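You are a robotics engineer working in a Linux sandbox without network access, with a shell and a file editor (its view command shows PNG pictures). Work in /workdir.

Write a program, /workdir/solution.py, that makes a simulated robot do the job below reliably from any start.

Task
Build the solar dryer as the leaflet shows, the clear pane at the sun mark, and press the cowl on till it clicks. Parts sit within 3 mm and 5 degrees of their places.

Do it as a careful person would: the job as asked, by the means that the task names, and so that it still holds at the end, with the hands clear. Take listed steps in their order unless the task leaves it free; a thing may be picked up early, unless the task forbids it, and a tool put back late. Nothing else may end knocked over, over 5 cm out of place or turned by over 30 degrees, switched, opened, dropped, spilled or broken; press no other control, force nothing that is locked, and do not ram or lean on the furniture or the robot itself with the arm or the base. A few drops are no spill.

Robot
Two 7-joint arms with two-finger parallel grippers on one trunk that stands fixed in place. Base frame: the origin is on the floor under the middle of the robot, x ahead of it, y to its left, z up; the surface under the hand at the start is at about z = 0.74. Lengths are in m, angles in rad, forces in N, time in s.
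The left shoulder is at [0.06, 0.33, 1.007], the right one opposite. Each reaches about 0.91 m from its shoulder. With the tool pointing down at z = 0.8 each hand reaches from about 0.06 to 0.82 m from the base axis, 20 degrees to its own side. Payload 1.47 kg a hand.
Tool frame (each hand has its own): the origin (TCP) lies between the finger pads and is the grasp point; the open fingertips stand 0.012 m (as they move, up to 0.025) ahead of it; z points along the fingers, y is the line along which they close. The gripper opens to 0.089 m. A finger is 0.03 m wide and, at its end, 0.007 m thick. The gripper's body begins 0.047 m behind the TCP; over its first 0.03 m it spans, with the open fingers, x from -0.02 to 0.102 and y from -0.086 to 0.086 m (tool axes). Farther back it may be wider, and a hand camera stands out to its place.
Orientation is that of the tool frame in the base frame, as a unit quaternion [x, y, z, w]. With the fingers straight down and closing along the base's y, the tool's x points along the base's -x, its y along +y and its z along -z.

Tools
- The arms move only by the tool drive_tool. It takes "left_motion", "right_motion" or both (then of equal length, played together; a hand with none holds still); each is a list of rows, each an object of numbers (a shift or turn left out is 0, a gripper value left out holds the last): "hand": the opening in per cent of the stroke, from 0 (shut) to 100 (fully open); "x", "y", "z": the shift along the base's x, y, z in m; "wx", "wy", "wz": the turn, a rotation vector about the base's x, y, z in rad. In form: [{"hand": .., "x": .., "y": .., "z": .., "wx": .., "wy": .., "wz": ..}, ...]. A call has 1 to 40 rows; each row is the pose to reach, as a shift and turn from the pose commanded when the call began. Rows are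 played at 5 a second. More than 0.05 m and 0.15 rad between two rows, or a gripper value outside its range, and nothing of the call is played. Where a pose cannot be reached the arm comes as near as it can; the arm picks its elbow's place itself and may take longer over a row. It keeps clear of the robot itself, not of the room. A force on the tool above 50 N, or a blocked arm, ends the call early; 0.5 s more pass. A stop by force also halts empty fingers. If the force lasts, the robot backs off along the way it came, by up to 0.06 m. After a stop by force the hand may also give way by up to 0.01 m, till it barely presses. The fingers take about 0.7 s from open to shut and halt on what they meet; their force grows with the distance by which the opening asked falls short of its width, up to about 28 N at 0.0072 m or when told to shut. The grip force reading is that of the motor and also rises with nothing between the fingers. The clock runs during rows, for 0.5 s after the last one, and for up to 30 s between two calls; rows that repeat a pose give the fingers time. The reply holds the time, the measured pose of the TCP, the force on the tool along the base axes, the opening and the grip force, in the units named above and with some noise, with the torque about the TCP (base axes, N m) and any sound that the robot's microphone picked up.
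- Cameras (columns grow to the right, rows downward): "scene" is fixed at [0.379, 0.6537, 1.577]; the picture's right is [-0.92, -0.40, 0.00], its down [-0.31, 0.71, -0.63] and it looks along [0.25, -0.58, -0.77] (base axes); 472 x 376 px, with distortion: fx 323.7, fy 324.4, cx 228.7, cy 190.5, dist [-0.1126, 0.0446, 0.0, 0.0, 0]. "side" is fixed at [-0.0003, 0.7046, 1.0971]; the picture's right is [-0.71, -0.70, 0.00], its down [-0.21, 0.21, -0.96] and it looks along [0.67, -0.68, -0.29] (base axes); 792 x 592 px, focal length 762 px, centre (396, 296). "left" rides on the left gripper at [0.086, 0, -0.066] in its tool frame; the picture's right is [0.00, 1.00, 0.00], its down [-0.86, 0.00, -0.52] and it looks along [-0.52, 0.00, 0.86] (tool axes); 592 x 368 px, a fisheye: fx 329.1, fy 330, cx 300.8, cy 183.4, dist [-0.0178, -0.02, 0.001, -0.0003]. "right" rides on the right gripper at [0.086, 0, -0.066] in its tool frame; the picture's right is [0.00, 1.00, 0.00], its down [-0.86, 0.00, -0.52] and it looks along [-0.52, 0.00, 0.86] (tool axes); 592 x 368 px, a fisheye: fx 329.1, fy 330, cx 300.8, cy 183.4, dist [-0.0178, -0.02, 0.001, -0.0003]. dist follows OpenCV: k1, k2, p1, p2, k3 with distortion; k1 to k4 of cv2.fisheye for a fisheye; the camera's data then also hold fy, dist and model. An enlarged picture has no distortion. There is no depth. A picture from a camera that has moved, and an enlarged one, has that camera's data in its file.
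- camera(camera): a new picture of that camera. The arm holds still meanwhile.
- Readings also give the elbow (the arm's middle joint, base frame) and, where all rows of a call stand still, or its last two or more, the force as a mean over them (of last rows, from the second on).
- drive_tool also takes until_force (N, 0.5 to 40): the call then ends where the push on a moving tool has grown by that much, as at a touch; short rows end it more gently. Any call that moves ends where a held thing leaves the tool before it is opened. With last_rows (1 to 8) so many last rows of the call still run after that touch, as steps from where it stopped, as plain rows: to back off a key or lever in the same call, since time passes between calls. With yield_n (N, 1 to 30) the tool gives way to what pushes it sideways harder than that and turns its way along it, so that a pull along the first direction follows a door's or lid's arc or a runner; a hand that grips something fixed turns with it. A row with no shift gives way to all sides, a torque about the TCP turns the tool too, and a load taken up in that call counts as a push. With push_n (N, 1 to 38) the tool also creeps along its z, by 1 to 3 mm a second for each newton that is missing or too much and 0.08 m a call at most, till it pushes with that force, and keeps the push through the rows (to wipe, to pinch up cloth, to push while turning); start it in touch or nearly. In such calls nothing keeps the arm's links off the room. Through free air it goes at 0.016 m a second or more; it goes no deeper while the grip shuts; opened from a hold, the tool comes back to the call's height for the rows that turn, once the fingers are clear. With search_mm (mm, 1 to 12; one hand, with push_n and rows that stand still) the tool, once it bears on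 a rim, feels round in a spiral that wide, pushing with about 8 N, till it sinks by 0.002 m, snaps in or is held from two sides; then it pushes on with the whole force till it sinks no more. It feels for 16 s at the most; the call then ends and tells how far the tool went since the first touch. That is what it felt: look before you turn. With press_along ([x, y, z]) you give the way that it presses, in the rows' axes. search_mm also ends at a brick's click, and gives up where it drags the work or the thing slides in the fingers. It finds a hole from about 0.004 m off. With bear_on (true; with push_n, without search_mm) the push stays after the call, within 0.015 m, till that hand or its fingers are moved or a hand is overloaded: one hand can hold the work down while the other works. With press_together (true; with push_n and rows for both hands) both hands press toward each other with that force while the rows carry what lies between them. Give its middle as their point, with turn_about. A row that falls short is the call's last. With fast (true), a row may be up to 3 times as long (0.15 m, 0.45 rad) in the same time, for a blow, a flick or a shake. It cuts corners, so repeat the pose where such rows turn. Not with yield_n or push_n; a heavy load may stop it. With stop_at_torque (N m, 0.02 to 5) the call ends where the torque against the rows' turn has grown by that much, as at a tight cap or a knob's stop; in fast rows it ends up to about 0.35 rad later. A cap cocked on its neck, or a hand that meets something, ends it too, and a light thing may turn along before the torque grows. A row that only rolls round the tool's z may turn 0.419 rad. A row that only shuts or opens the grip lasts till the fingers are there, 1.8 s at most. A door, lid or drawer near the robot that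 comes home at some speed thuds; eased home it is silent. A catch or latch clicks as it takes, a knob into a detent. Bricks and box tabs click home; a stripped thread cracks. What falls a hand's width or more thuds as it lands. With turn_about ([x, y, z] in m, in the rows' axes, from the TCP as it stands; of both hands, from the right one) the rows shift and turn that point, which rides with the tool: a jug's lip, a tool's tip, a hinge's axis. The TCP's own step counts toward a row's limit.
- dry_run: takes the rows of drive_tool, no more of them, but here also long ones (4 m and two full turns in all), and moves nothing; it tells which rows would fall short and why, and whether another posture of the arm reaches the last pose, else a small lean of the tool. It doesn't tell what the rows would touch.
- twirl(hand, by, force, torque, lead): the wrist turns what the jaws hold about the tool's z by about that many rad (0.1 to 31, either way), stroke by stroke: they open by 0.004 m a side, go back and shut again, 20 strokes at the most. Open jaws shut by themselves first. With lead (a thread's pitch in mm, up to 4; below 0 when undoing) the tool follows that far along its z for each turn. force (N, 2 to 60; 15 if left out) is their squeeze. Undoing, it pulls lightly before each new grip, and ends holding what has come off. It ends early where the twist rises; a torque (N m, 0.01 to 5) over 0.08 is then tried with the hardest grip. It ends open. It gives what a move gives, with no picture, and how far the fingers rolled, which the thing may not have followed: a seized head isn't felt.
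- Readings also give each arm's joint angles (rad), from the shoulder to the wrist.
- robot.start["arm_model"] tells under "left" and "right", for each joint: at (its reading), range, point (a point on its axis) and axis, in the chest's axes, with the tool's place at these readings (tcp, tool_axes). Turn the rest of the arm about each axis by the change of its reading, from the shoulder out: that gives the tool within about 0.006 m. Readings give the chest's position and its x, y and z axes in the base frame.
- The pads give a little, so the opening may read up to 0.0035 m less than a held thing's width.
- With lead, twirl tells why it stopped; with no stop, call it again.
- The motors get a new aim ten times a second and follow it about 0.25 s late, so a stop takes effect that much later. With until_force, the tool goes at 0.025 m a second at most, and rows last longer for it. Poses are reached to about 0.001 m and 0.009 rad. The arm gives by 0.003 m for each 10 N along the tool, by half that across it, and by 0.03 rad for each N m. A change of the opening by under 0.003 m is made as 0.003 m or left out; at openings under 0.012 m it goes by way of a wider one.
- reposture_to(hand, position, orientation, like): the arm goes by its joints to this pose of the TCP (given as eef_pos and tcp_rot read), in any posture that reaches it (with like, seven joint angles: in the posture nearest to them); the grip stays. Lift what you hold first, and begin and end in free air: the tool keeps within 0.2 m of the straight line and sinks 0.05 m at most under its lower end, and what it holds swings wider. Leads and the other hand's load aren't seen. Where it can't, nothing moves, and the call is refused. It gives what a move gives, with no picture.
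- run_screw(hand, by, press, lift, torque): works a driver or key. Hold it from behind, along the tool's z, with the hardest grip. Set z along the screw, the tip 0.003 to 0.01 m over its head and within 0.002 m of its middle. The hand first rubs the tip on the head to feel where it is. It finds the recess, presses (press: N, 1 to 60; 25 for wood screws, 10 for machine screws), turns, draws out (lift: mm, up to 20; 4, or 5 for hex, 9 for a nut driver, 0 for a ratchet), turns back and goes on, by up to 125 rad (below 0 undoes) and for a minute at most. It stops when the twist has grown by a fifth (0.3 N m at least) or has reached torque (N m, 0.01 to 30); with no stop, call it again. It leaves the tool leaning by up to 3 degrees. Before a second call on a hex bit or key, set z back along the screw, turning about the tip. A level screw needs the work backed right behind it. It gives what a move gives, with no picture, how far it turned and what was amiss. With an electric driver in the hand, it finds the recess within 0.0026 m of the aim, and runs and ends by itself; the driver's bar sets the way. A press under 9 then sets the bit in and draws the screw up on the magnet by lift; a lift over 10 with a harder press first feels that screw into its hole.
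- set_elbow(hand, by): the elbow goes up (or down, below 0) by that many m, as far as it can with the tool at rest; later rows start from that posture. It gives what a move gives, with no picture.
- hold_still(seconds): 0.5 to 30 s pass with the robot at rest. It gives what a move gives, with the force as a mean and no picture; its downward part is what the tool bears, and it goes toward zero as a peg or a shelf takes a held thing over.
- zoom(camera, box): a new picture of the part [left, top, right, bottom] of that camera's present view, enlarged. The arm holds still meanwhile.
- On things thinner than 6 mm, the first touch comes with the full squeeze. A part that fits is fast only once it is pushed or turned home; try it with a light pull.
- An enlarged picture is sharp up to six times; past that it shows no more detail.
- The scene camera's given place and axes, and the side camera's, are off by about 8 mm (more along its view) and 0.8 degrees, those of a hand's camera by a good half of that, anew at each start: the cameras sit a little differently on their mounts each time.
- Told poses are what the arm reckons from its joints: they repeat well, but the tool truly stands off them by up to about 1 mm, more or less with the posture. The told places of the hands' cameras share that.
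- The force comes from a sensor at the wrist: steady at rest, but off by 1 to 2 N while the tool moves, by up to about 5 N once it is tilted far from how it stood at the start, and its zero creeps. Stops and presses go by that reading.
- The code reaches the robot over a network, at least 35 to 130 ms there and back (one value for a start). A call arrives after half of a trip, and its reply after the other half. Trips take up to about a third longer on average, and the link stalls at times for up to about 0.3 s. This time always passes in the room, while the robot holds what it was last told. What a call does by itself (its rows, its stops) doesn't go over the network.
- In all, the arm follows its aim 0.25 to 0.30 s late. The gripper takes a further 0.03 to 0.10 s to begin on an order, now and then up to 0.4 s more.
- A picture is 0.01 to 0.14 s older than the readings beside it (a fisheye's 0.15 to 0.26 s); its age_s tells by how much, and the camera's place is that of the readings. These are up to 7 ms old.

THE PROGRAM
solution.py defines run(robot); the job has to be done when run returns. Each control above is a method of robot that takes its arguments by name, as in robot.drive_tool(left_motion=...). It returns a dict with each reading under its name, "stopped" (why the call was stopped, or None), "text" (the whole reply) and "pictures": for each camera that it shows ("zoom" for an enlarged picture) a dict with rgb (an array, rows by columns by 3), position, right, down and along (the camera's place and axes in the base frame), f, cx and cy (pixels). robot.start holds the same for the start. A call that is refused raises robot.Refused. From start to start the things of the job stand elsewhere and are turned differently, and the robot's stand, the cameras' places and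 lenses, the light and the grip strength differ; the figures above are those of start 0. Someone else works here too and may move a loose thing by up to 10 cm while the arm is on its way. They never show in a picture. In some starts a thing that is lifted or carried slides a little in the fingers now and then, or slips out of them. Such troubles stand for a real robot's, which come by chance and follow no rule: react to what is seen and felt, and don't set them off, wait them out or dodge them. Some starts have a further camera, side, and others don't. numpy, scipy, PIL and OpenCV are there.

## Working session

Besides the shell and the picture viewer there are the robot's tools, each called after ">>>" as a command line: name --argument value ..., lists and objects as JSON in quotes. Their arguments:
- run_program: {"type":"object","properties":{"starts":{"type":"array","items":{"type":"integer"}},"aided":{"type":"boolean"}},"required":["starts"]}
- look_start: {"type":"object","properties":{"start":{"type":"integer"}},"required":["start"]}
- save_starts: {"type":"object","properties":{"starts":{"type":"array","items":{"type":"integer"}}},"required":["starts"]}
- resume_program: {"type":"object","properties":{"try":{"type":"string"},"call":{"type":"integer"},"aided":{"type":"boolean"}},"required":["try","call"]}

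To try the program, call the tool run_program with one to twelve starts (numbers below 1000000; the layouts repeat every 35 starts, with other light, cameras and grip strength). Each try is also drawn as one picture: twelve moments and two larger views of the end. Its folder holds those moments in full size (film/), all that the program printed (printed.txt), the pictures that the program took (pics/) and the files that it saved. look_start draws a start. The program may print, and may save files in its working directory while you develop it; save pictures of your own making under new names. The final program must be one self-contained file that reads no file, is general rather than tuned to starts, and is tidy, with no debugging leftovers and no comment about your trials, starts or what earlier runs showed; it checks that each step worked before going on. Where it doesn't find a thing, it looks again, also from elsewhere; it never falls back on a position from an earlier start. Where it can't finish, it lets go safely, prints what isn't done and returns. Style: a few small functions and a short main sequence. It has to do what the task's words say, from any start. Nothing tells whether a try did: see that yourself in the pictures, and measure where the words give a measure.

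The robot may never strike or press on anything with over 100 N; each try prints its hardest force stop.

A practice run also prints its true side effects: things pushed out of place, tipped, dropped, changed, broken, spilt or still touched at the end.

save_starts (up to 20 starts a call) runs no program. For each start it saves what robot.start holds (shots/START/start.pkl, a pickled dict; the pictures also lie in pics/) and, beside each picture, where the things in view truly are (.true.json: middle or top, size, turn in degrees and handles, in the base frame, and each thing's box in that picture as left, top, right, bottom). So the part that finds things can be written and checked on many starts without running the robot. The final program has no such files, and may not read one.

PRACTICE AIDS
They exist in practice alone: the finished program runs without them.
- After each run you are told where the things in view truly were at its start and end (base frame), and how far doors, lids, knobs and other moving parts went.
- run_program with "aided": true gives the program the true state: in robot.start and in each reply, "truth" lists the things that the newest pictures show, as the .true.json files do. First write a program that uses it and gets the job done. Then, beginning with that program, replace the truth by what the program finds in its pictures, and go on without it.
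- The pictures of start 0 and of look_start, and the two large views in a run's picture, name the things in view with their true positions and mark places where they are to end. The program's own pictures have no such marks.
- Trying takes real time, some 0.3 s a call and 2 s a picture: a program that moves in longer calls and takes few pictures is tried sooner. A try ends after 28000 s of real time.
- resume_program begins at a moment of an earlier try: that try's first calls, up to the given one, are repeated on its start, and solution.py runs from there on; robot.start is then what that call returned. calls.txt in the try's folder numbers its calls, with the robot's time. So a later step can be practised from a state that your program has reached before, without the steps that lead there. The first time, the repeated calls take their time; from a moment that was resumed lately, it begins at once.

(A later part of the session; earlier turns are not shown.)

```bash
cd /workdir && head -c 29000 src/8_steps.py
```

```text
# ---------------------------------------------------------------- taking and carrying

def find_again(bench, thing):
    """Searches the whole table for a thing that is not where it was."""
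    views, root, last = survey(bench), thing.root, thing.root.pose
    if root.shape in (BASE, RACK, STAND):
        if spot_nearby(bench, views, root) < 0.15:
            root.pose = last
            raise Trouble(f"the {root.shape.name} was not found")
        if thing is root or distance(last, root.pose) > 0.005 or angle(last, root.pose) > 3:
            return
    thing.forget()
    if not find_loose(bench, views, thing):
        raise Trouble(f"the {thing.shape.name} was not found")


def doubt(thing, what):
    """The trouble to raise when a part may not lie as was thought. A loose one is then searched for anew."""
    if not thing.carrier and thing.shape is not BASE:
        thing.forget()
    return Trouble(f"the {thing.shape.name} {what}")


def drag_out(bench, thing):
    """Drags a fallen thing that no grip reaches into the open, with the fingertips on its top."""
    plan = None if thing.carrier or thing.shape is BASE else choose_stroke(bench, thing)
    if plan:
        arm = plan.arm
        park(bench, bench.other(arm))
        fly(bench, arm, lifted(arm, plan.start, 0.98), width=0)
        if arm.move(raised(plan.start, 0.02), step=0.02) and not arm.move(raised(plan.start, -0.008), step=0.002, force=3):
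            arm.move(shifted(arm.aim, plan.shift), step=0.005, push_n=5, press_along=[0, 0, -1])
            thing.pose, arm.aim = shifted(thing.pose, plan.shift), arm.pose
        arm.move(lifted(arm, arm.aim, 0.98))


def approach(bench, things, seat):
    """Brings a hand over one of the things and looks at it. Returns the plan, with no seat if that is too far."""
    plan = choose(bench, things, seat) or choose(bench, things, None)
    for _ in range(6):
        if plan is None:
            drag_out(bench, things[0])
            raise doubt(things[0], "is out of reach")
        arm, thing, pick = plan.arm, plan.thing, plan.thing.pose @ plan.grip.pose
        park(bench, bench.other(arm))
        fly(bench, arm, lifted(arm, backed(pick, 0.06), max(0.98, pick[2, 3] + 0.13)))
        there = sight(bench, arm, thing)
        if not there:
            find_again(bench, thing)
        plan = choose(bench, [thing], seat) or choose(bench, things, seat) or choose(bench, [thing], None)
        if there and plan and plan.arm is arm and plan.thing is thing:
            if distance(pick, thing.pose @ plan.grip.pose) < 0.03 and angle(pick, thing.pose @ plan.grip.pose) < 20:
                return plan
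    raise doubt(things[0], "could not be made out")


def holds(arm, grip):
    return abs(arm.width - grip.width + 0.0007) < min(0.003, grip.width / 2)


def check_held(thing):
    """The opening tells whether the thing is still there, and whether it has tipped between the pads."""
    before, thing.width = thing.width, thing.carrier.width
    if not holds(thing.carrier, thing.grip):
        raise Trouble(f"the {thing.shape.name} slipped out")
    if thing.width > before + 0.0003:
        raise Trouble(f"the {thing.shape.name} hangs askew")


def note_held(plan):
    thing = plan.thing
    thing.carrier, thing.local, thing.grip, thing.width = plan.arm, inv(plan.grip.held), plan.grip, plan.arm.width


def open_and_rise(arm, width):
    arm.move(width=width, rest=2)
    arm.move(backed(arm.aim, 0.04), step=0.01)
    arm.move(lifted(arm, arm.aim, arm.aim[2, 3] + 0.07))


def let_go(thing, carrier=None):
    arm = thing.carrier
    thing.attach(carrier)
    open_and_rise(arm, thing.grip.width + 0.012)


def close_on(bench, plan):
    """Comes down on the thing, with a last look from close by, and grips it. Returns the load on the empty hand."""
    arm, thing, grip = plan.arm, plan.thing, plan.grip
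    seen = thing.pose @ grip.pose
    arm.move(lifted(arm, backed(seen, 0.06), arm.aim[2, 3]), width=grip.opening)
    arm.move(backed(seen, 0.06), step=0.03, rest=2)
    unloaded, there = arm.load, inspect(bench, arm, thing, 0.2)
    pick = thing.pose @ grip.pose
    if not there or angle(seen, pick) > 15:
        thing.pose = seen @ inv(grip.pose) if not there else thing.pose
        raise Trouble(f"the {thing.shape.name} has moved")
    if arm.move(pick, step=0.005, force=7) or distance(arm.pose, pick) < 0.002:
        if thing.shape is BASE:
            arm.move(raised(arm.aim, -0.007), step=0.001, force=4)
            arm.move(raised(arm.aim, fingertip(grip.width) - fingertip(grip.opening) + 0.0005))
        arm.move(width=0, rest=4)
        if grip.held is not grip.pose:
            arm.move(lifted(arm, arm.aim, arm.aim[2, 3] + 0.11), step=0.005, force=20)
    if not holds(arm, grip):
        open_and_rise(arm, grip.opening)
        raise doubt(thing, "was not gripped")
    if thing.stands or thing.root.shape in (RACK, STAND) and lean_of(thing.pose) < 6:
        thing.origin = Seat("place", thing.shape, thing.carrier, thing.local, 16 if thing.carrier else 0)
    note_held(plan)
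    return unloaded


def draw_out(arm, thing, unloaded):
    """Lifts the held part out of its slot. It is set upright first, or the holder would jam on it and come along."""
    waist = thing.pose @ flat(z=0.008)
    for lean in (0, 2, -2, 0):
        upright = flat(*waist[:3, 3], yaw_of(waist)) @ pose(w=(np.radians(lean), 0, 0)) @ flat(z=-0.008)
        arm.move(upright @ inv(thing.local), step=0.003)
        arm.move(raised(arm.aim, 0.021), step=0.003, rest=3)
        if arm.load - unloaded < 2.4:
            return
        arm.move(raised(arm.aim, -0.021), step=0.003)
    let_go(thing, thing.origin.carrier)
    raise Trouble(f"the {thing.shape.name} is stuck")


def take(bench, plan):
    """Grips the thing and lifts it clear of the table, of its slot, or of a seat that it did not sit right in."""
    arm, thing, seat, holder = plan.arm, plan.thing, plan.seat, plan.thing.carrier
    unloaded, pick = close_on(bench, plan), arm.aim
    if holder and holder.shape in (RACK, STAND):
        draw_out(arm, thing, unloaded)
    elif seat and seat.carrier and distance(thing.pose, seat.pose) < (0.09 if thing.shape is SIEVE else 0.01):
        for offset in seat.way[::-1]:
            arm.move(shifted(pick, seat.pose[:3, :3] @ offset), step=0.005)
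    else:
        arm.move(backed(pick, 0.02), step=0.005)
    check_held(thing)


def hand_over(bench, thing, seat):
    """Passes the held thing to the other hand, unless a look at it shows that it lies otherwise than was thought."""
    plan = choose_meeting(bench, thing, seat)
    giver, taker, grip = thing.carrier, plan.arm, plan.grip
    park(bench, taker)
    giver.move(lifted(giver, giver.aim, apply(plan.place, thing.shape.middle)[2]), step=0.03)
    check_held(thing)
    facing = plan.place @ grip.pose @ flat(z=-0.11)
    if not (giver.swing(plan.place @ inv(thing.local)) and taker.swing(facing)):
        raise Trouble("the hands did not meet")
    views = [bench.look(giver, thing.corners)]
    for roll in (55, -55, 0):
        taker.move(facing @ flat(yaw=roll))
        views.append(bench.look(taker, thing.corners))
    check_held(thing)
    if fit_any_way(views, thing, bench.things, [thing.pose]) < 0.25:
        raise Trouble(f"the {thing.shape.name} was not seen in the hand")
    if angle(plan.place, thing.pose) > 15:
        return
    pick = thing.pose @ grip.pose
    taker.move(pick @ flat(z=-0.05), width=grip.opening, rest=2)
    if taker.move(pick, step=0.005, force=7):
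        taker.move(width=0, rest=4)
    taken, leaving = holds(taker, grip), (taker, grip.opening)
    if taken:
        leaving = giver, thing.grip.opening
        note_held(plan)
    leaving[0].move(width=leaving[1], rest=3)
    leaving[0].move(leaving[0].aim @ flat(z=-0.09), step=0.015)
    park(bench, leaving[0])
    check_held(thing)
    thing.carrier.swing(tool(thing.carrier.pose[:3, 3] + [-0.08, 0.1 * thing.carrier.sign, 0.04], 0, 25))


def carry(bench, thing, goal):
    """Takes the held thing to the pose `goal`, and comes down on it by feel."""
    arm, goal = thing.carrier, goal @ inv(thing.local)
    for T in carrying_way(bench, arm, thing, goal):
        there = distance(T, arm.aim) < 0.001 and angle(T, arm.aim) < 1 or arm.move(T, step=0.03)
        check_held(thing)
        if not there:
            arm.move(lifted(arm, arm.aim, 1.12), step=0.03)
            if not arm.swing(lifted(arm, goal, 1.12)):
                raise Trouble(f"the {thing.shape.name} was not carried through")
            break
    arm.lag = np.zeros(3)
    if arm.aim[2, 3] > goal[2, 3] + 0.06:
        arm.move(raised(goal, 0.05), step=0.025)
        check_held(thing)
    if not arm.move(goal, step=0.005, force=6):
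        check_held(thing)
        arm.move(raised(arm.aim, 0.015))


def set_down(bench, plan):
    """Puts the held thing on the table, or back into the slot that it came from."""
    arm, thing, seat = plan.arm, plan.thing, plan.seat
    carry(bench, thing, seat.stations(plan.turn)[0])
    if not seat.depth:
        arm.move(raised(arm.aim, -0.04), step=0.002, force=4)
    elif not lower_in(plan, seat.pose @ plan.turn, probes(12, 0.001)):
        raise Trouble(f"the {thing.shape.name} did not go into its slot")
    check_held(thing)
    let_go(thing, seat.carrier)
    thing.pose = seat.pose @ plan.turn


def move_to(bench, thing, seat):
    """Moves a thing to another place. Returns whether a hand could do that."""
    plan = choose(bench, [thing], seat) and approach(bench, [thing], seat)
    if not (plan and plan.seat):
        return False
    take(bench, plan)
    set_down(bench, plan)
    return True


def on_table(shape, T):
    return Seat("table", shape, None, T)


def free_places(bench, thing, near, turns=(0,), keep_off=()):
    """Places on the table with room for the thing and for a hand, the nearest first."""
    grid = np.array(list(itertools.product(np.arange(0.3, 0.72, 0.025), np.arange(-0.66, 0.62, 0.025))))
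    for xy in grid[np.argsort(np.linalg.norm(grid - near, axis=1))]:
        probes = [Thing(thing.shape, flat(*xy, TABLE, yaw_of(thing.pose) + turn)) for turn in turns]
        poses = [probe.pose for probe in probes if bench.table[bench.atlas.cells(probe.corners)].all()
                 and min([bench.gap(probe, [thing]), *[probe.gap(other) for other in keep_off]]) > 0.03]
        if poses:
            yield poses


def shift_aside(bench, thing, keep_off):
    places = itertools.islice(free_places(bench, thing, thing.pose[:2, 3], (0, 45, -45, 90), keep_off), 12)
    if not any(move_to(bench, thing, on_table(thing.shape, T)) for poses in places for T in poses):
        raise Trouble(f"there is no room for the {thing.shape.name}")


def bring_nearer(bench, thing, seat):
    """Sets a thing down where, and turned as, it can be taken to its seat in one go. Returns whether it did."""
    places = free_places(bench, thing, (0.55, 0.33 * np.sign(thing.pose[1, 3])), range(0, 360, 45))
    for poses in itertools.islice(places, 0, 60 if thing.stands and thing.shape is not THERMOMETER else 0, 3):
        for T in sorted(poses, key=lambda T: angle(T, seat.pose)):
            if choose(bench, [Thing(thing.shape, T)], seat, [thing]) and move_to(bench, thing, on_table(thing.shape, T)):
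                return True
    return False


def pick_up(bench, things, seat):
    """Takes one of the things, if it can with a grip that serves the seat. Returns the plan."""
    plan = approach(bench, things, seat)
    if not plan.seat and bring_nearer(bench, plan.thing, seat):
        plan = approach(bench, [plan.thing], seat)
    seat.part, plan.thing.seat = plan.thing, seat
    take(bench, plan)
    return plan


def fetch(bench, things, seat):
    """Gets one of the things into a hand, gripped so that it can go to the seat. Returns the plan for that."""
    plan = choose(bench, things, seat) if bench.held() else pick_up(bench, things, seat)
    for _ in range(6):
        if plan and plan.seat:
            return plan
        hand_over(bench, seat.part, seat)
        plan = choose(bench, [seat.part], seat)
    raise Trouble(f"the {seat.name} could not be gripped the right way")


# ---------------------------------------------------------------- the base

SITE = Shape("site", [box(110, 90, (0, 190)), box(70, (-195, -90), (45, 190))])
YARD = Shape("yard", [box(190, 170, (0, 190))])
ROOM = {SIEVE: (0.015, 0.7), STONE: (0.02, 0.6), ROOF: (0.015, 2), PIPE: (0.045, 1), COWL: (0.04, 1),
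        THERMOMETER: (0.04, 6)}


def track(start, end):
    """The room that the base needs to be slid from start to end and turned there."""
    there = shifted(start, end[:3, 3] - start[:3, 3])
    legs = [(start, there), [between(there, end, part) for part in np.linspace(0, 1, 9)]]
    return Thing(Shape("track", [np.vstack([apply(inv(end) @ T, BASE.corners) for T in leg]) / MM for leg in legs]), end)


def clearing_cost(things):
    return sum(ROOM.get(thing.shape, (0, np.inf))[1] for thing in things)


def choose_site(bench):
    """Where the base can stand with its sun mark to the robot and within both arms' reach.

    Returns that place, the track to it, and the things that are in the way."""
    base, options = bench.base, []
    play = {thing: min(0.01, base.gap(thing) - 0.002) for thing in bench.things if thing is not base}
    best_x = np.clip(bench.near_edge(0) + 0.18, 0.5, 0.57)
    poses = [flat(x, y, TABLE, yaw) for x in np.arange(0.4, 0.63, 0.015) for y in np.arange(-0.18, 0.121, 0.015)
             for yaw in (-90, -100, -80)]
    for T in [base.pose, *poses]:
        cost = ((T[0, 3] - best_x) / 0.09) ** 2 + ((T[1, 3] + 0.01) / 0.12) ** 2 + (wrapped(yaw_of(T) + 90) / 22) ** 2
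        stretch = max(np.linalg.norm(T[:2, 3] - arm.points[0, :2]) for arm in bench.arms)
        options.append((cost + 2 * ramp(stretch, 0.635, 0.675) - 0.7 * (T is base.pose), Thing(SITE, T)))
    best, least = None, np.inf
    for cost, site in sorted(options, key=lambda each: each[0]):
        if cost >= least:
            break
        near = [thing for thing in play if site.gap(thing) < ROOM.get(thing.shape, [0.025])[0]]
        if cost + clearing_cost(near) < least and bench.gap(site, bench.things) > 0.01:
            way = track(base.pose, site.pose)
            near += [thing for thing in play if thing not in near and way.gap(thing) < play[thing]]
            on_top = bench.table[bench.atlas.cells(apply(site.pose, BASE.corners))].all()
            if cost + clearing_cost(near) < least and on_top and bench.gap(way, bench.things) > 0:
                best, least = (site, way, near), cost + clearing_cost(near)
    if best is None:
        raise Trouble("there is no room for the base")
    return best


def slide_base(bench, site):
    """Slides the base over the table to the site and turns it there, holding it by the stone's frame."""
    base, plan = bench.base, approach(bench, [bench.base], on_table(BASE, site))
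    if not plan.seat:
        raise Trouble("the base is out of reach")
    close_on(bench, plan)
    arm, start = plan.arm, base.pose
    for T in (start, shifted(start, site[:3, 3] - start[:3, 3]), site):
        if not (arm.move(raised(T @ inv(base.local), 0.002), step=0.01, force=15) and holds(arm, plan.grip)):
            break
    arm.move(raised(arm.aim, -0.006), step=0.001, force=4)
    let_go(base)
    base.pose = level(base.pose)
    if not sight(bench, arm, base):
        find_again(bench, base)


def set_up_base(bench):
    """Turns the base's sun mark to the robot, so that the sieves can be slid in."""
    for _ in range(8):
        site, way, in_the_way = choose_site(bench)
        if in_the_way:
            shift_aside(bench, in_the_way[0], [site, way])
        elif distance(site.pose, bench.base.pose) > 0.008 or angle(site.pose, bench.base.pose) > 4:
            slide_base(bench, site.pose)
        else:
            return
    raise Trouble("the base could not be set up")


# ---------------------------------------------------------------- fitting parts

def leaflet(bench):
    """The seats of all parts, in the leaflet's order."""
    base, roof = bench.base, bench.all(ROOF)[0]

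    def at(x, y, z, yaw=0):
        return flat(x * MM, y * MM, z * MM, yaw)

    posts = [Seat("post", POST, base, at(x, y, 8, 90 * k), 14) for k, (x, y) in enumerate(CORNERS)]
    front_left, front_right, back_right, back_left = posts
    slide = [np.array([0, -0.154, 0.005]), UP * 0.005]
    pipe = Seat("pipe", PIPE, roof, at(0, 0, 6), 20)
    return [Seat("stone", STONE, base, at(0, 0, 22.3), 4), back_right, back_left, front_right, front_left,
            Seat("right runner wall", WALL, base, at(85, 0, 22, 90), 140, [front_right, back_right]),
            Seat("left runner wall", WALL, base, at(-85, 0, 22, -90), 140, [front_left, back_left]),
            Seat("black panel", PANEL, base, at(0, 65, 22), 140, [back_left, back_right]),
            Seat("lower sieve", SIEVE, base, at(0, 0, 22 + RUNNERS[0]), 0, posts, slide),
            Seat("upper sieve", SIEVE, base, at(0, 0, 22 + RUNNERS[1]), 0, posts, slide),
            Seat("clear pane", PANE, base, at(0, -65, 22), 140, [front_left, front_right]),
            Seat("roof", ROOF, base, at(0, 0, 162), 12, posts), pipe,
            Seat("cowl", COWL, roof, at(0, 0, 66.5), 9.5, [pipe]),
            Seat("thermometer", THERMOMETER, roof, at(*DIAL_HOLE, -21.5), 27.5)]


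def guided(seat):
    """The seat's pose, moved and turned as the tops of its guides stand."""
    if not seat.guides:
        return seat.pose
    top = UP * (0.154 if seat.guides[0].shape is POST else PIPE.height)
    due, real = (np.array([apply(each.pose, top)[:2] @ [1, 1j] for each in things])
                 for things in (seat.guides, [guide.part for guide in seat.guides]))
    shift = real.mean() - due.mean()
    turn = np.angle(np.vdot(due - due.mean(), real - real.mean()) + 1e-12, deg=True)
    return shifted(seat.pose @ flat(yaw=turn), (shift.real, shift.imag, 0))


def look_at_dryer(bench, arm, thing):
    """Pictures from both hands, brought into line on the dryer, which is placed as this arm sees it."""
    base, points = bench.base, np.vstack([bench.base.corners, thing.corners])
    views = [bench.look(each, points) for each in (arm, bench.other(arm))]
    base.pose = level(base.pose)
    there = fit(views, base, bench.things, (4, 4, 0, 0, 0, 2), riders=True) > 0.3
    for view in views:
        before = base.pose
        score = fit([view], base, bench.things, (3, 3, 3, 0.4, 0.4, 0.4), riders=True)
        there = there or score > 0.36
        if score < 0.36:
            base.pose = before
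        elif view.arm is not arm:
            view.told, base.pose = before @ inv(base.pose) @ view.told, before
    return views if there else None


def measure(bench, plan):
    """Measures the seat, and how the part lies in the hand."""
    arm, thing, seat = plan.arm, plan.thing, plan.seat
    arm.settle()
    check_held(thing)
    views = look_at_dryer(bench, arm, thing)
    if views is None:
        raise Trouble("the dryer is not where it was")
    for part in [guide.part for guide in seat.guides] + [seat.carrier] * (seat.carrier is not bench.base):
        fit(views, part, bench.things, (1, 1, 0.3, 0.4, 0.4, 0.6))
    before = thing.pose

    def score():
        fitted = fit(views, thing, bench.things, (6, 1, 6, 1, 5, 1), about=arm.pose)
        return fitted * (1 - 0.15 * ramp(distance(before, thing.pose), 0.003, 0.006))

    if likeliest(thing, [raised(before, -by) for by in (0, 0.008, 0.016, 0.024)], score) < 0.28:
        raise Trouble(f"the {thing.shape.name} was not seen in the hand")
    if distance(before, thing.pose) > 0.004 or angle(before, thing.pose) > 3:
        likeliest(thing, [arm.pose @ pose((x, 0, 0), (0, turn, 0)) @ thing.local
                          for x in (0, 0.009, -0.009) for turn in (0, 0.1, -0.1)], score)
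        if angle(before, thing.pose) > 3 and not choose(bench, [thing], seat):
            raise Trouble(f"the {thing.shape.name} has turned in the hand")


def probes(count, pitch):
    """Small sideways shifts, winding outward."""
    return np.array([pitch * np.sqrt(k) * np.array([np.cos(2.4 * k), np.sin(2.4 * k), 0]) for k in range(count)])


def lower_in(plan, goal, shifts):
    """Feels the held part into the mouth of its seat and down to the bottom. Returns whether it got there."""
    arm, thing, depth = plan.arm, plan.thing, plan.seat.depth
    foot = thing.local[:3, 3]

    def at(height, shift):
        return shifted(goal, shift + UP * height) @ inv(thing.local)

    def height():
        return thing.pose[2, 3] - goal[2, 3]

    for shift in shifts:
        arm.steer(at(depth + 0.003, shift), foot, step=0.004, force=6)
        arm.follow(at(depth - 0.005, shift), step=0.001, force=4)
        if height() < depth - 0.003:
            break
        arm.move(raised(arm.aim, 0.004))
    else:
        return False
    if height() > 0.006:
        arm.follow(at(0.004, shift), step=0.005, force=9)
    touched = not arm.follow(at(-0.02, shift), step=0.001, force=6)
    return touched and height() < min(0.004, depth / 2)


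def slide_in(plan, goal, shifts):
    """Slides the held sieve in over its runners and sets it down. Returns whether it got there."""
    arm, thing = plan.arm, plan.thing
    outside, inside = plan.seat.way

    def at(offset):
        return goal @ inv(plan.turn) @ flat(*offset) @ plan.turn @ inv(thing.local)

    for shift in shifts * [1, 0, 0]:
        arm.steer(at(outside + shift), thing.local[:3, 3], step=0.004, force=6)
        if (arm.follow(at(outside + shift + [0, 0.036, 0]), step=0.002, force=4)
                and arm.follow(at(inside + shift), step=0.005, force=5)):
            arm.follow(at(shift - UP * 0.004), step=0.001, force=3)
            return abs(thing.pose[2, 3] - goal[2, 3]) < 0.004
        arm.follow(at(outside + shift), step=0.015)
    return False


def press_cowl(arm, cowl):
    """Presses on both flanks of the cowl's tip with the fingertips, ever harder, till it clicks."""
    top, opening = apply(cowl.pose, UP * COWL.height), 0.014
    T = min((tool(top + UP * fingertip(opening), heading, 0) for heading in range(0, 360, 15)),
            key=lambda T: arm.strain(T) + angle(T, arm.pose) / 300)
    arm.move(raised(T, max(0.03, arm.aim[2, 3] - T[2, 3])), width=opening, rest=3)
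    arm.steer(raised(T, 0.008), np.zeros(3), step=0.015)
    touched = not arm.follow(raised(T, -0.008), step=0.001, force=3)
    clicked = touched and any(arm.push(force) for force in (12, 20, 28, 38))
    arm.move(raised(arm.aim, 0.012), width=2 * opening, rest=2)
    arm.move(lifted(arm, arm.aim, arm.aim[2, 3] + 0.07), step=0.015)
    return clicked


def is_seated(bench, plan):
    """Whether both cameras show the part in its place, and not clearly better beside it."""
    thing, seat = plan.thing, plan.seat
    views = look_at_dryer(bench, plan.arm, thing)
    if views is None:
        return False
    score, found = fit(views, thing, bench.things, (8, 8, 4, 1.5, 1.5, 2)), thing.pose
    thing.pose = guided(seat) @ plan.turn
    if fit(views, thing, bench.things, (1.5, 1.5, 1, 0.6, 0.6, 1)) < max(0.87 * score, 0.3):
        thing.pose = found
        if score < 0.3:
            return False
    crooked = lean_of(thing.pose)
    if thing.shape not in ROUND:
        turn_right_way(views, thing, bench.things)
        crooked = min(angle(seat.pose @ turn, thing.pose) for turn, _ in seat.turns())
    off = (inv(seat.pose) @ thing.pose)[:3, 3] * ([0.6, 0.6, 1] if seat.depth else [0.4, 0.9, 1])
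    return np.linalg.norm(off) < 0.0025 and crooked < 4


def put_in(bench, plan):
    arm, thing, seat = plan.arm, plan.thing, plan.seat
    carry(bench, thing, seat.stations(plan.turn)[0])
    for T in lookouts(bench, plan)[:3]:
        with contextlib.suppress(Trouble):
            fly(bench, bench.other(arm), T)
            break
    for count in (1, 3, 7, 16):
        measure(bench, plan)
        if (slide_in if thing.shape is SIEVE else lower_in)(plan, guided(seat) @ plan.turn, probes(count, 0.0007)):
            return let_go(thing, seat.carrier)
        arm.move(seat.stations(plan.turn)[0] @ inv(thing.local), step=0.01)
    raise Trouble(f"the {seat.name} did not go in")


def candidates(bench, seat, seats):
    """The parts that may go to this seat. Of the last two of a kind, the other one has to reach the other seat."""
    free = [thing for thing in bench.all(seat.shape) if thing not in [each.part for each in seats]]
    later = [each for each in seats if each.shape is seat.shape and each is not seat and not each.part]
    if len(later) == 1:
        return [thing for thing, other in (free, free[::-1]) if choose(bench, [other], later[0])] or free
    return free


def mount(bench, seat, seats):
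    """Fetches the part for a seat, puts it in and checks it."""
    if seat.part and not seat.part.carrier and not choose(bench, [seat.part], None):
        seat.part = None
    plan = fetch(bench, [seat.part] if seat.part else candidates(bench, seat, seats), seat)
    put_in(bench, plan)
    if seat.shape is COWL:
        seat.done = any(press_cowl(plan.arm, plan.thing) for _ in range(2))
    else:
        seat.done = is_seated(bench, plan)
    park(bench, bench.other(plan.arm))
    if not seat.done:
        raise Trouble(f"the {seat.name} does not sit right")


# ---------------------------------------------------------------- the job

def put_away(bench, thing):
    """Sets a held thing down where it came from or on a free place. Returns whether it did."""
    places = itertools.islice(free_places(bench, thing, thing.middle[:2], keep_off=[Thing(YARD, bench.base.pose)]), 8)
    for seat in [thing.origin] * bool(thing.origin) + [on_table(thing.shape, T) for T, in places]:
        with contextlib.suppress(Trouble):
            plan = holds(thing.carrier, thing.grip) and choose(bench, [thing], seat)
            if plan:
                set_down(bench, plan)
                return True
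    return False


def lay_down(bench, thing):
    """Lowers a thing that cannot be stood up onto a free place, till it touches."""
    arm = thing.carrier
    for T, in free_places(bench, thing, (0.55, 0.3 * arm.sign), keep_off=[Thing(YARD, bench.base.pose)]):
        over = tool(T[:3, 3] + UP * 0.35, 0, 15)
        if arm.strain(over, raised(over, -0.3)) < 1:
            with contextlib.suppress(Trouble):
                fly(bench, arm, over)
            break
    arm.move(raised(arm.aim, -0.5), step=0.005, force=5)


def free_hands(bench, keep=False):
    """Puts away what a hand holds and takes both hands out of the way. It may keep what cannot be stood up."""
    for thing in bench.held():
        arm = thing.carrier
        with contextlib.suppress(Trouble):
            park(bench, bench.other(arm))
        arm.settle()
        if not (keep and thing.shape is THERMOMETER) and put_away(bench, thing) or keep and holds(arm, thing.grip):
            continue
        if holds(arm, thing.grip):
            lay_down(bench, thing)
        let_go(thing)
        thing.forget()
    for arm in bench.arms:
        with contextlib.suppress(Trouble):
            park(bench, arm)


def look_for_base(bench):
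    base = bench.base
    arm = bench.nearest_arm(base)
    arm = bench.other(arm) if bench.held(arm) else arm
    over = flat(*base.pose[:3, 3], arm.heading_to(base.pose[:3, 3])) @ tool((-0.16, 0, 0.36), 0, 38)
    fly(bench, arm, over)
    if not sight(bench, arm, base):
        find_again(bench, base)


def insist(bench, step, *arguments):
    """Does a step; if that goes wrong, frees the hands, looks again and starts the step anew."""
    for tries_left in range(5, -1, -1):
        try:
            for thing in bench.things:
                if thing.lost:
                    find_again(bench, thing)
            return step(bench, *arguments)
        except Trouble as trouble:
            if not tries_left:
                raise
            print(f"Trying again: {trouble}.")
            free_hands(bench, keep=step is mount and tries_left > 2)
            with contextlib.suppress(Trouble):
                look_for_base(bench)


def run(robot):
    bench, seats = Bench(robot), []
    try:
        get_bearings(bench)
        seats = leaflet(bench)
        insist(bench, set_up_base)
        for seat in seats:
            insist(bench, mount, seat, seats)
        print("The solar dryer is built.")
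    except Trouble as trouble:
        print(f"Stopped: {trouble}. Not done: {', '.join(seat.name for seat in seats if not seat.done) or 'all'}.")
    free_hands(bench)
```

```bash
cd /workdir && cat src/5_arm.py src/6_bench.py
```

```text
# ---------------------------------------------------------------- arms

class Arm:
    """One arm: its kinematics, its moves and its camera."""

    def __init__(self, robot, side):
        start = robot.start
        self.robot, self.side, self.reply = robot, side, start
        self.sign = 1 if side == "left" else -1
        model = start["arm_model"][side]
        chest = pose(start["chest position"])
        self.points = apply(chest, model["point"])
        self.axes = np.array(model["axis"]) / np.linalg.norm(model["axis"], axis=1, keepdims=True)
        self.angles, self.limits = np.array(model["at"]), np.array(model["range"])
        self.first = chest @ pose(model["tcp"], Rotation.from_matrix(np.array(model["tool_axes"]).T).as_rotvec())
        self.eye_error, self.postures = np.eye(4), {}
        self.lens_view = View(start["pictures"][side], self)
        self.mount = inv(self.first) @ self.lens_view.told
        self.aim, self.lag, self.home = self.pose, np.zeros(3), tool((0.35, 0.52 * self.sign, 1.15), 0, 25)

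    def reading(self, name):
        return np.array(self.reply[f"{self.side}_{name}"], float)

    @property
    def pose(self):
        return pose(self.reading("eef_pos"), Rotation.from_quat(self.reading("tcp_rot")).as_rotvec())

    @property
    def width(self):
        return float(self.reading("width"))

    @property
    def joints(self):
        return self.reading("joint angles")

    @property
    def load(self):
        return -self.reading("contact_force")[2]

    @property
    def root(self):
        return self

    def rides_on(self, other):
        return self is other

    def hand(self, T=None, width=None):
        return hand_at(self.pose if T is None else T, self.width if width is None else width)

    def heading_to(self, p):
        return np.degrees(np.arctan2(p[1] - self.points[0, 1], p[0] - self.points[0, 0]))

    def wrist_yaw(self, T):
        """The tool's heading, counted on from the arm's own without passing the wrist's stop."""
        heading = self.heading_to(T[:3, 3] - 0.247 * T[:3, 2])
        return heading + wrapped(heading_of(T) - heading)

    def forward(self, q):
        """The tool's pose and the joints' points and axes at these joint angles."""
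        T, points, axes = np.eye(4), [], []
        for point, axis, turn in zip(self.points, self.axes, q - self.angles):
            points.append(T[:3, :3] @ point + T[:3, 3])
            axes.append(T[:3, :3] @ axis)
            joint = pose(w=axis * turn)
            joint[:3, 3] = point - joint[:3, :3] @ point
            T = T @ joint
        return T @ self.first, np.array(points), np.array(axes)

    def limbs(self, q):
        """Points along the arm from the shoulder to the gripper's body."""
        T, points, axes = self.forward(q)
        joints = [*points[[0, 3, 5]], *(points[5] + np.outer([0.04, -0.04, 0], axes[5])), points[6],
                  T[:3, 3] - 0.16 * T[:3, 2]]
        return np.vstack([np.linspace(a, b, 9) for a, b in zip(joints, joints[1:])])

    def solve(self, T):
        wrist = T[:3, 3] - 0.247 * T[:3, 2]
        if not 0.25 < np.linalg.norm(wrist - self.points[0]) < 0.72 or wrist[0] + self.sign * wrist[1] < 0.1:
            return None
        heading = self.heading_to(wrist)
        q = np.radians([-self.sign * heading, 10, 0, 95, 0, 65, self.sign * (self.wrist_yaw(T) - heading)])
        free = [0, 1, 3, 4, 5, 6]
        for _ in range(20):
            now, points, axes = self.forward(q)
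            error = np.r_[T[:3, 3] - now[:3, 3], turn_between(now, T)]
            if np.abs(error).max() < 1e-3:
                play = np.minimum(q - self.limits[:, 0], self.limits[:, 1] - q).min()
                return q if play > 0.25 and q[3] > 0.68 and q[5] > 0.25 else None
            jacobian = np.hstack([np.cross(axes, now[:3, 3] - points), axes]).T
            step = np.linalg.lstsq(jacobian[:, free], error, rcond=1e-3)[0]
            q[free] += step * min(1, 0.5 / np.abs(step).max())
        return None

    def posture(self, T):
        """Joint angles that reach T with the elbow up and with some play left, or None."""
        key = (T.round(3) + 0.0).tobytes()
        if key not in self.postures:
            self.postures[key] = self.solve(T)
        return self.postures[key]

    def strain(self, *poses):
        """How awkward the worst of these poses is; infinite if one is out of reach."""
        worst = 0.0
        for T in poses:
            q = self.posture(T)
            if q is None:
                return np.inf
            worst = max(worst, 3 * max(0, 1.15 - q[3]) ** 2 + 3 * max(0, q[3] - 2.5) ** 2
                        + 3 * max(0, 0.65 - q[5]) ** 2 + max(0, abs(q[6]) - 1.8) ** 2 / 2)
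        return worst

    def move(self, T=None, width=None, step=0.04, force=None, rest=0, **options):
        """Goes straight to T, or till it feels the force. Returns whether it got there."""
        start, T = self.aim, self.aim if T is None else T
        shift, turn = T[:3, 3] - start[:3, 3], turn_between(start, T)
        count = int(max(1, np.ceil(np.linalg.norm(shift) / step), np.ceil(np.linalg.norm(turn) / 0.13)))
        if count + rest > 40:
            return (self.move(between(start, T, 0.5), width, step, force, 0, **options)
                    and self.move(T, width, step, force, rest, **options))
        rows = [dict(zip(("x", "y", "z", "wx", "wy", "wz"), (np.r_[shift, turn] * min(1, k / count)).tolist()))
                for k in range(1, count + rest + 1)]
        if width is not None:
            rows = [dict(row, hand=float(np.clip(100 * width / STROKE, 0, 100))) for row in rows]
        if force is not None:
            options["until_force"] = force
        self.reply = self.robot.drive_tool(**{f"{self.side}_motion": rows}, **options)
        self.aim = T
        if self.reply["stopped"] and shift.any():
            self.aim = between(start, T, (self.pose[:3, 3] + self.lag - start[:3, 3]) @ shift / (shift @ shift))
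        astray = distance(self.aim, self.pose) > 0.008 or angle(self.aim, self.pose) > 3
        if astray:
            self.aim = self.pose
        return not (self.reply["stopped"] or astray)

    def push(self, force):
        """Pushes along the tool with this force. Returns whether something clicked."""
        self.reply = self.robot.drive_tool(**{f"{self.side}_motion": [{"z": 0.0}] * 10}, push_n=force, yield_n=2)
        self.aim = self.pose
        return "click" in self.reply["text"] or "snap" in self.reply["text"]

    def settle(self):
        self.reply = self.robot.hold_still(seconds=0.5)

    def follow(self, T, **options):
        """As move, but makes up for the lag that steer has found."""
        return self.move(shifted(T, self.lag), **options)

    def steer(self, T, point, **options):
        """Goes to T and corrects till this point of the tool frame is where it should be."""
        for _ in range(4):
            if not self.follow(T, **options):
                return False
            miss = apply(T, point) - apply(self.pose, point)
            self.lag = np.clip(self.lag + 0.8 * miss, -0.003, 0.003)
            if np.linalg.norm(miss[:2]) < 0.0003:
                break
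        return True

    def reposture(self, T):
        """Goes to T through free air by the joints, which also brings the elbow back up."""
        q, self.lag = self.posture(T), np.zeros(3)
        if q is None:
            return False
        try:
            self.reply = self.robot.reposture_to(hand=self.side, position=T[:3, 3].tolist(), like=q.tolist(),
                                                 orientation=Rotation.from_matrix(T[:3, :3]).as_quat().tolist())
        except self.robot.Refused:
            return False
        self.aim = T if distance(T, self.pose) < 0.003 else self.pose
        return self.aim is T

    def sweep(self, T):
        """Goes straight to T, and turns the way round that the joints would."""
        start, goal = self.aim, self.posture(T)
        for part, q in zip((0.25, 0.5, 0.75), [] if goal is None else np.linspace(self.joints, goal, 5)[1:]):
            on_the_way = between(start, T, part)
            on_the_way[:3, :3] = self.forward(q)[0][:3, :3]
            self.move(on_the_way)
        return self.move(T)

    def swing(self, T):
        return self.reposture(T) or self.reposture(self.home) and self.reposture(T) or self.sweep(T)

    def picture(self, points=None):
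        """A picture of the whole view, or one enlarged on these points, once the arm has come to rest."""
        time.sleep(0.3)
        if points is None:
            return View(self.robot.camera(camera=self.side)["pictures"][self.side], self)
        size = np.array(self.lens_view.image.shape[1::-1])
        uv = np.clip(self.lens_view.project(points, self.pose @ self.mount @ self.eye_error), 0, size)
        middle, half = (uv.max(0) + uv.min(0)) / 2, np.maximum(np.ptp(uv, axis=0) / 2 + 12, 55)
        frame = np.r_[np.maximum(middle - half, 0), np.minimum(middle + half, size)].round().astype(int)
        return View(self.robot.zoom(camera=self.side, box=frame.tolist())["pictures"]["zoom"], self)


# ---------------------------------------------------------------- what is where

class Bench:
    """The two arms and what is known of the table."""

    def __init__(self, robot):
        self.arms, self.things = [Arm(robot, "left"), Arm(robot, "right")], []
        self.atlas, self.table, self.heights = Atlas([]), None, None
        self.asides = itertools.cycle((0, 0.03, 0.06))

    def other(self, arm):
        return self.arms[arm is self.arms[0]]

    def nearest_arm(self, thing):
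        return self.arms[int(thing.middle[1] < 0)]

    def held(self, *arms):
        return [thing for thing in self.things if thing.carrier in (arms or self.arms)]

    def all(self, shape):
        return [thing for thing in self.things if thing.shape is shape]

    @property
    def base(self):
        return self.all(BASE)[0]

    def look(self, arm, points=None):
        view = arm.picture(points)
        view.hands = [each.hand() for each in self.arms]
        return view

    def gap(self, thing, ignore=()):
        """How near a thing comes to the table, to the strange things and to the known ones."""
        points = apply(thing.pose, thing.shape.points)
        heights = self.heights[self.atlas.cells(points)]
        over = points[:, 2] - TABLE - heights
        gaps = [thing.gap(other) for other in self.things if other not in ignore]
        return min(*gaps, over[heights > 0].min(initial=0.05), 0.05 if over.min() > -0.002 else over.min())

    def near_edge(self, y):
        """The x at which the table begins."""
        column = self.atlas.cells(np.array([0.5, y]))[1]
        return self.atlas.grid[self.table[:, column].argmax(), column, 0]

    def relief(self, ignore):
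        """How high things stand over each cell of the table, with a margin round them."""
        heights = np.maximum(self.heights, 0)
        for points in [apply(thing.pose, solid.points) for thing in self.things if thing not in ignore
                       for solid in thing.shape.solids]:
            cover = cv2.convexHull(np.int32(self.atlas.cells(points)).T[:, ::-1].copy())
            heights = np.maximum(heights, cv2.fillConvexPoly(0 * heights, cover, points[:, 2].max() - TABLE))
        return cv2.dilate(heights, np.ones((7, 7)))

    def arm_gap(self, arm, q, others=None):
        """How near the arm's links come to any thing and to the other arm, on the safe side: it picks its own elbow."""
        limbs, other = arm.limbs(q), self.other(arm)
        others = other.limbs(other.joints) if others is None else others
        over = (limbs[:, 2] - TABLE - self.heights[self.atlas.cells(limbs)]).min()
        gaps = [thing.gap_to(limbs, 0.13) for thing in self.things if thing.carrier is not arm]
        return min(np.linalg.norm(limbs[:, None] - others, axis=2).min() - 0.14, 0.6 * (min(over, *gaps) - 0.047))


ON_TABLE, ROUGHLY = (6, 6, 0, 0, 0, 5), (14, 14, 0, 0, 0, 9)
STATIONS = ((-0.1, 0, 0.26, 0, 35), (-0.12, 0.1, 0.29, -10, 40), (-0.03, 0.06, 0.28, -70, 31),
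            (-0.02, 0, 0.28, 0, 15), (-0.03, -0.06, 0.28, 70, 31), (-0.12, -0.1, 0.29, 10, 40))


def level(T):
    return flat(T[0, 3], T[1, 3], TABLE, yaw_of(T))


def spot(bench, atlas, thing):
    """Puts the thing, with its riders, at the likeliest of the places that the atlas offers. Returns the score.

    It stays turned as before where its colours don't tell."""
    last, step, found = yaw_of(thing.pose), 360 if thing.lost else 1 if thing.shape in ROUND else 180, []
    offers = atlas.search(thing, bench.things, 3)
    for colour_score, T in offers + [(offers[0][0], thing.pose)] * (not thing.lost):
        thing.pose = T @ flat(yaw=step * round((last - yaw_of(T)) / step))
        found.append((colour_score * fit(atlas.views, thing, bench.things, ROUGHLY, riders=True), thing.pose))
    score, thing.pose = max(found, key=lambda each: each[0])
    return score


def spot_nearby(bench, views, thing):
    return spot(bench, Atlas(views, *[(c - 0.14, c + 0.14) for c in thing.pose[:2, 3]]), thing)


def survey(bench):
    """Pictures of the whole table from both hands, each time from somewhat different places."""
    views, aside = [], next(bench.asides)
    for arm in bench.arms:
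        park(bench, bench.other(arm))
        for x, y, tilt in ((0.45, 0.12, 35), (0.58, 0.3, 48), (0.45, 0.45, 35)):
            fly(bench, arm, tool((x + aside, (y - 2 * aside) * arm.sign, 1.15), 0, tilt))
            views.append(bench.look(arm))
        park(bench, arm)
    return views


def take_stock(bench, views):
    """Finds every part, and what else stands on the table."""
    atlas = Atlas(views)
    for shape, slots in ((ROOF, ()), (RACK, RACK_SLOTS), (STAND, STAND_SLOTS), (SIEVE, ()), (SIEVE, ()),
                         (STONE, ()), (COWL, ()), (PIPE, ()), (THERMOMETER, ())):
        thing = Thing(shape)
        bench.things += [thing, *[Thing(part, local, thing, Seat("slot", part, thing, local, 16)) for part, local in slots]]
        if spot(bench, atlas, thing) < 0.22 and not slots:
            thing.pose = np.eye(4)
    bench.table, bench.heights = atlas.ground(bench.things)
    if any([find_loose(bench, views, thing) for thing in bench.things if thing.lost]):
        bench.table, bench.heights = atlas.ground(bench.things)


def look_around(bench, arm, middle, points, stations):
    """Enlarged pictures of these points, from stations about the middle."""
    park(bench, bench.other(arm))
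    for x, y, z, turn, tilt in stations:
        poses = [flat(*middle, arm.heading_to(middle)) @ tool((x - back, y, z + up), turn, tilt)
                 for up in (0, 0.05, 0.1) for back in (*np.arange(0, 0.2, 0.02), -0.04, -0.08)]
        for T in poses:
            if arm.strain(T) < 1 and (bench.heights is None or bench.gap(arm.hand(T, STROKE)) > 0.03):
                fly(bench, arm, T)
                yield bench.look(arm, points)
                break


def calibrate(bench, arm):
    """Finds how the arm's camera sits on its mount, from the base seen from several sides."""
    base, first, seen = bench.base, bench.base.pose, []
    for view in look_around(bench, arm, first[:3, 3], apply(first, BASE.corners * 1.15), STATIONS):
        fit([view], base, bench.things, (20, 20, 12, 0.5, 0.5, 4))
        if fit([view], base, bench.things, (3, 3, 3, 2, 2, 1)) > 0.55:
            seen.append((view, view.project(base.corners)))
        base.pose = first
    park(bench, arm)
    if len(seen) < 4:
        return False

    def misses(x):
        corners = apply(first @ flat(x[6], x[7], 0, x[8]), BASE.corners)
        return np.concatenate([x[:6] * 100] + [(view.project(corners, view.told @ pose(x[:3], x[3:6])) - uv).ravel()
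                                               for view, uv in seen])

    x = least_squares(misses, np.zeros(9), loss="soft_l1", x_scale="jac").x
    arm.eye_error, base.pose = pose(x[:3], x[3:6]), first @ flat(x[6], x[7], 0, x[8])
    turn_right_way([view for view, _ in seen], base, bench.things)
    return True


def get_bearings(bench):
    """Finds the base, calibrates both cameras on it, and finds the parts."""
    bench.things = [Thing(BASE)]
    for _ in range(3):
        views = survey(bench)
        if spot(bench, Atlas(views), bench.base) > 0.2 and all(calibrate(bench, arm) for arm in bench.arms):
            return take_stock(bench, views)
    raise Trouble("the base was not found")


def sight(bench, arm, thing):
    """Looks for the thing at and around its last known place, from where the arm is. Returns whether it is there."""
    root = thing.root
    if inspect(bench, arm, thing, 0.45 if root.stands else 0.2):
        return True
    if not root.stands:
        return False
    last = root.pose
    spot_nearby(bench, [bench.look(arm)], root)
    there = inspect(bench, arm, thing, 0.28)
    root.pose = root.pose if there else last
    return there


def inspect(bench, arm, thing, enough):
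    """Measures the thing's pose in an enlarged picture, if it is there. Returns whether it is."""
    root, before = thing.root, {each: each.local for each in bench.things}
    views = [bench.look(arm, np.vstack([thing.corners + d for d in ([0.008, 0.008, 0], [-0.008, -0.008, 0])]))]
    spread = ROUGHLY if root.shape is STONE else ON_TABLE
    score = fit(views, root, bench.things, spread, flat(*root.middle, yaw_of(root.pose)), riders=True)
    for rider in bench.all(POST) if thing.shape is POST else [thing]:
        if rider.rides_on(root):
            turn_right_way(views, rider, bench.things)
    if thing is not root:
        score = fit(views, thing, bench.things, (3, 2, 0.5, 1.5, 0.5, 1.5))
    elif thing.shape.marks:
        score = fit(views, thing, bench.things, (2, 2, 0, 0, 0, 4), flat(*root.middle), riders=True)
    if score < enough:
        for each, local in before.items():
            each.local = local
    return score >= enough
```

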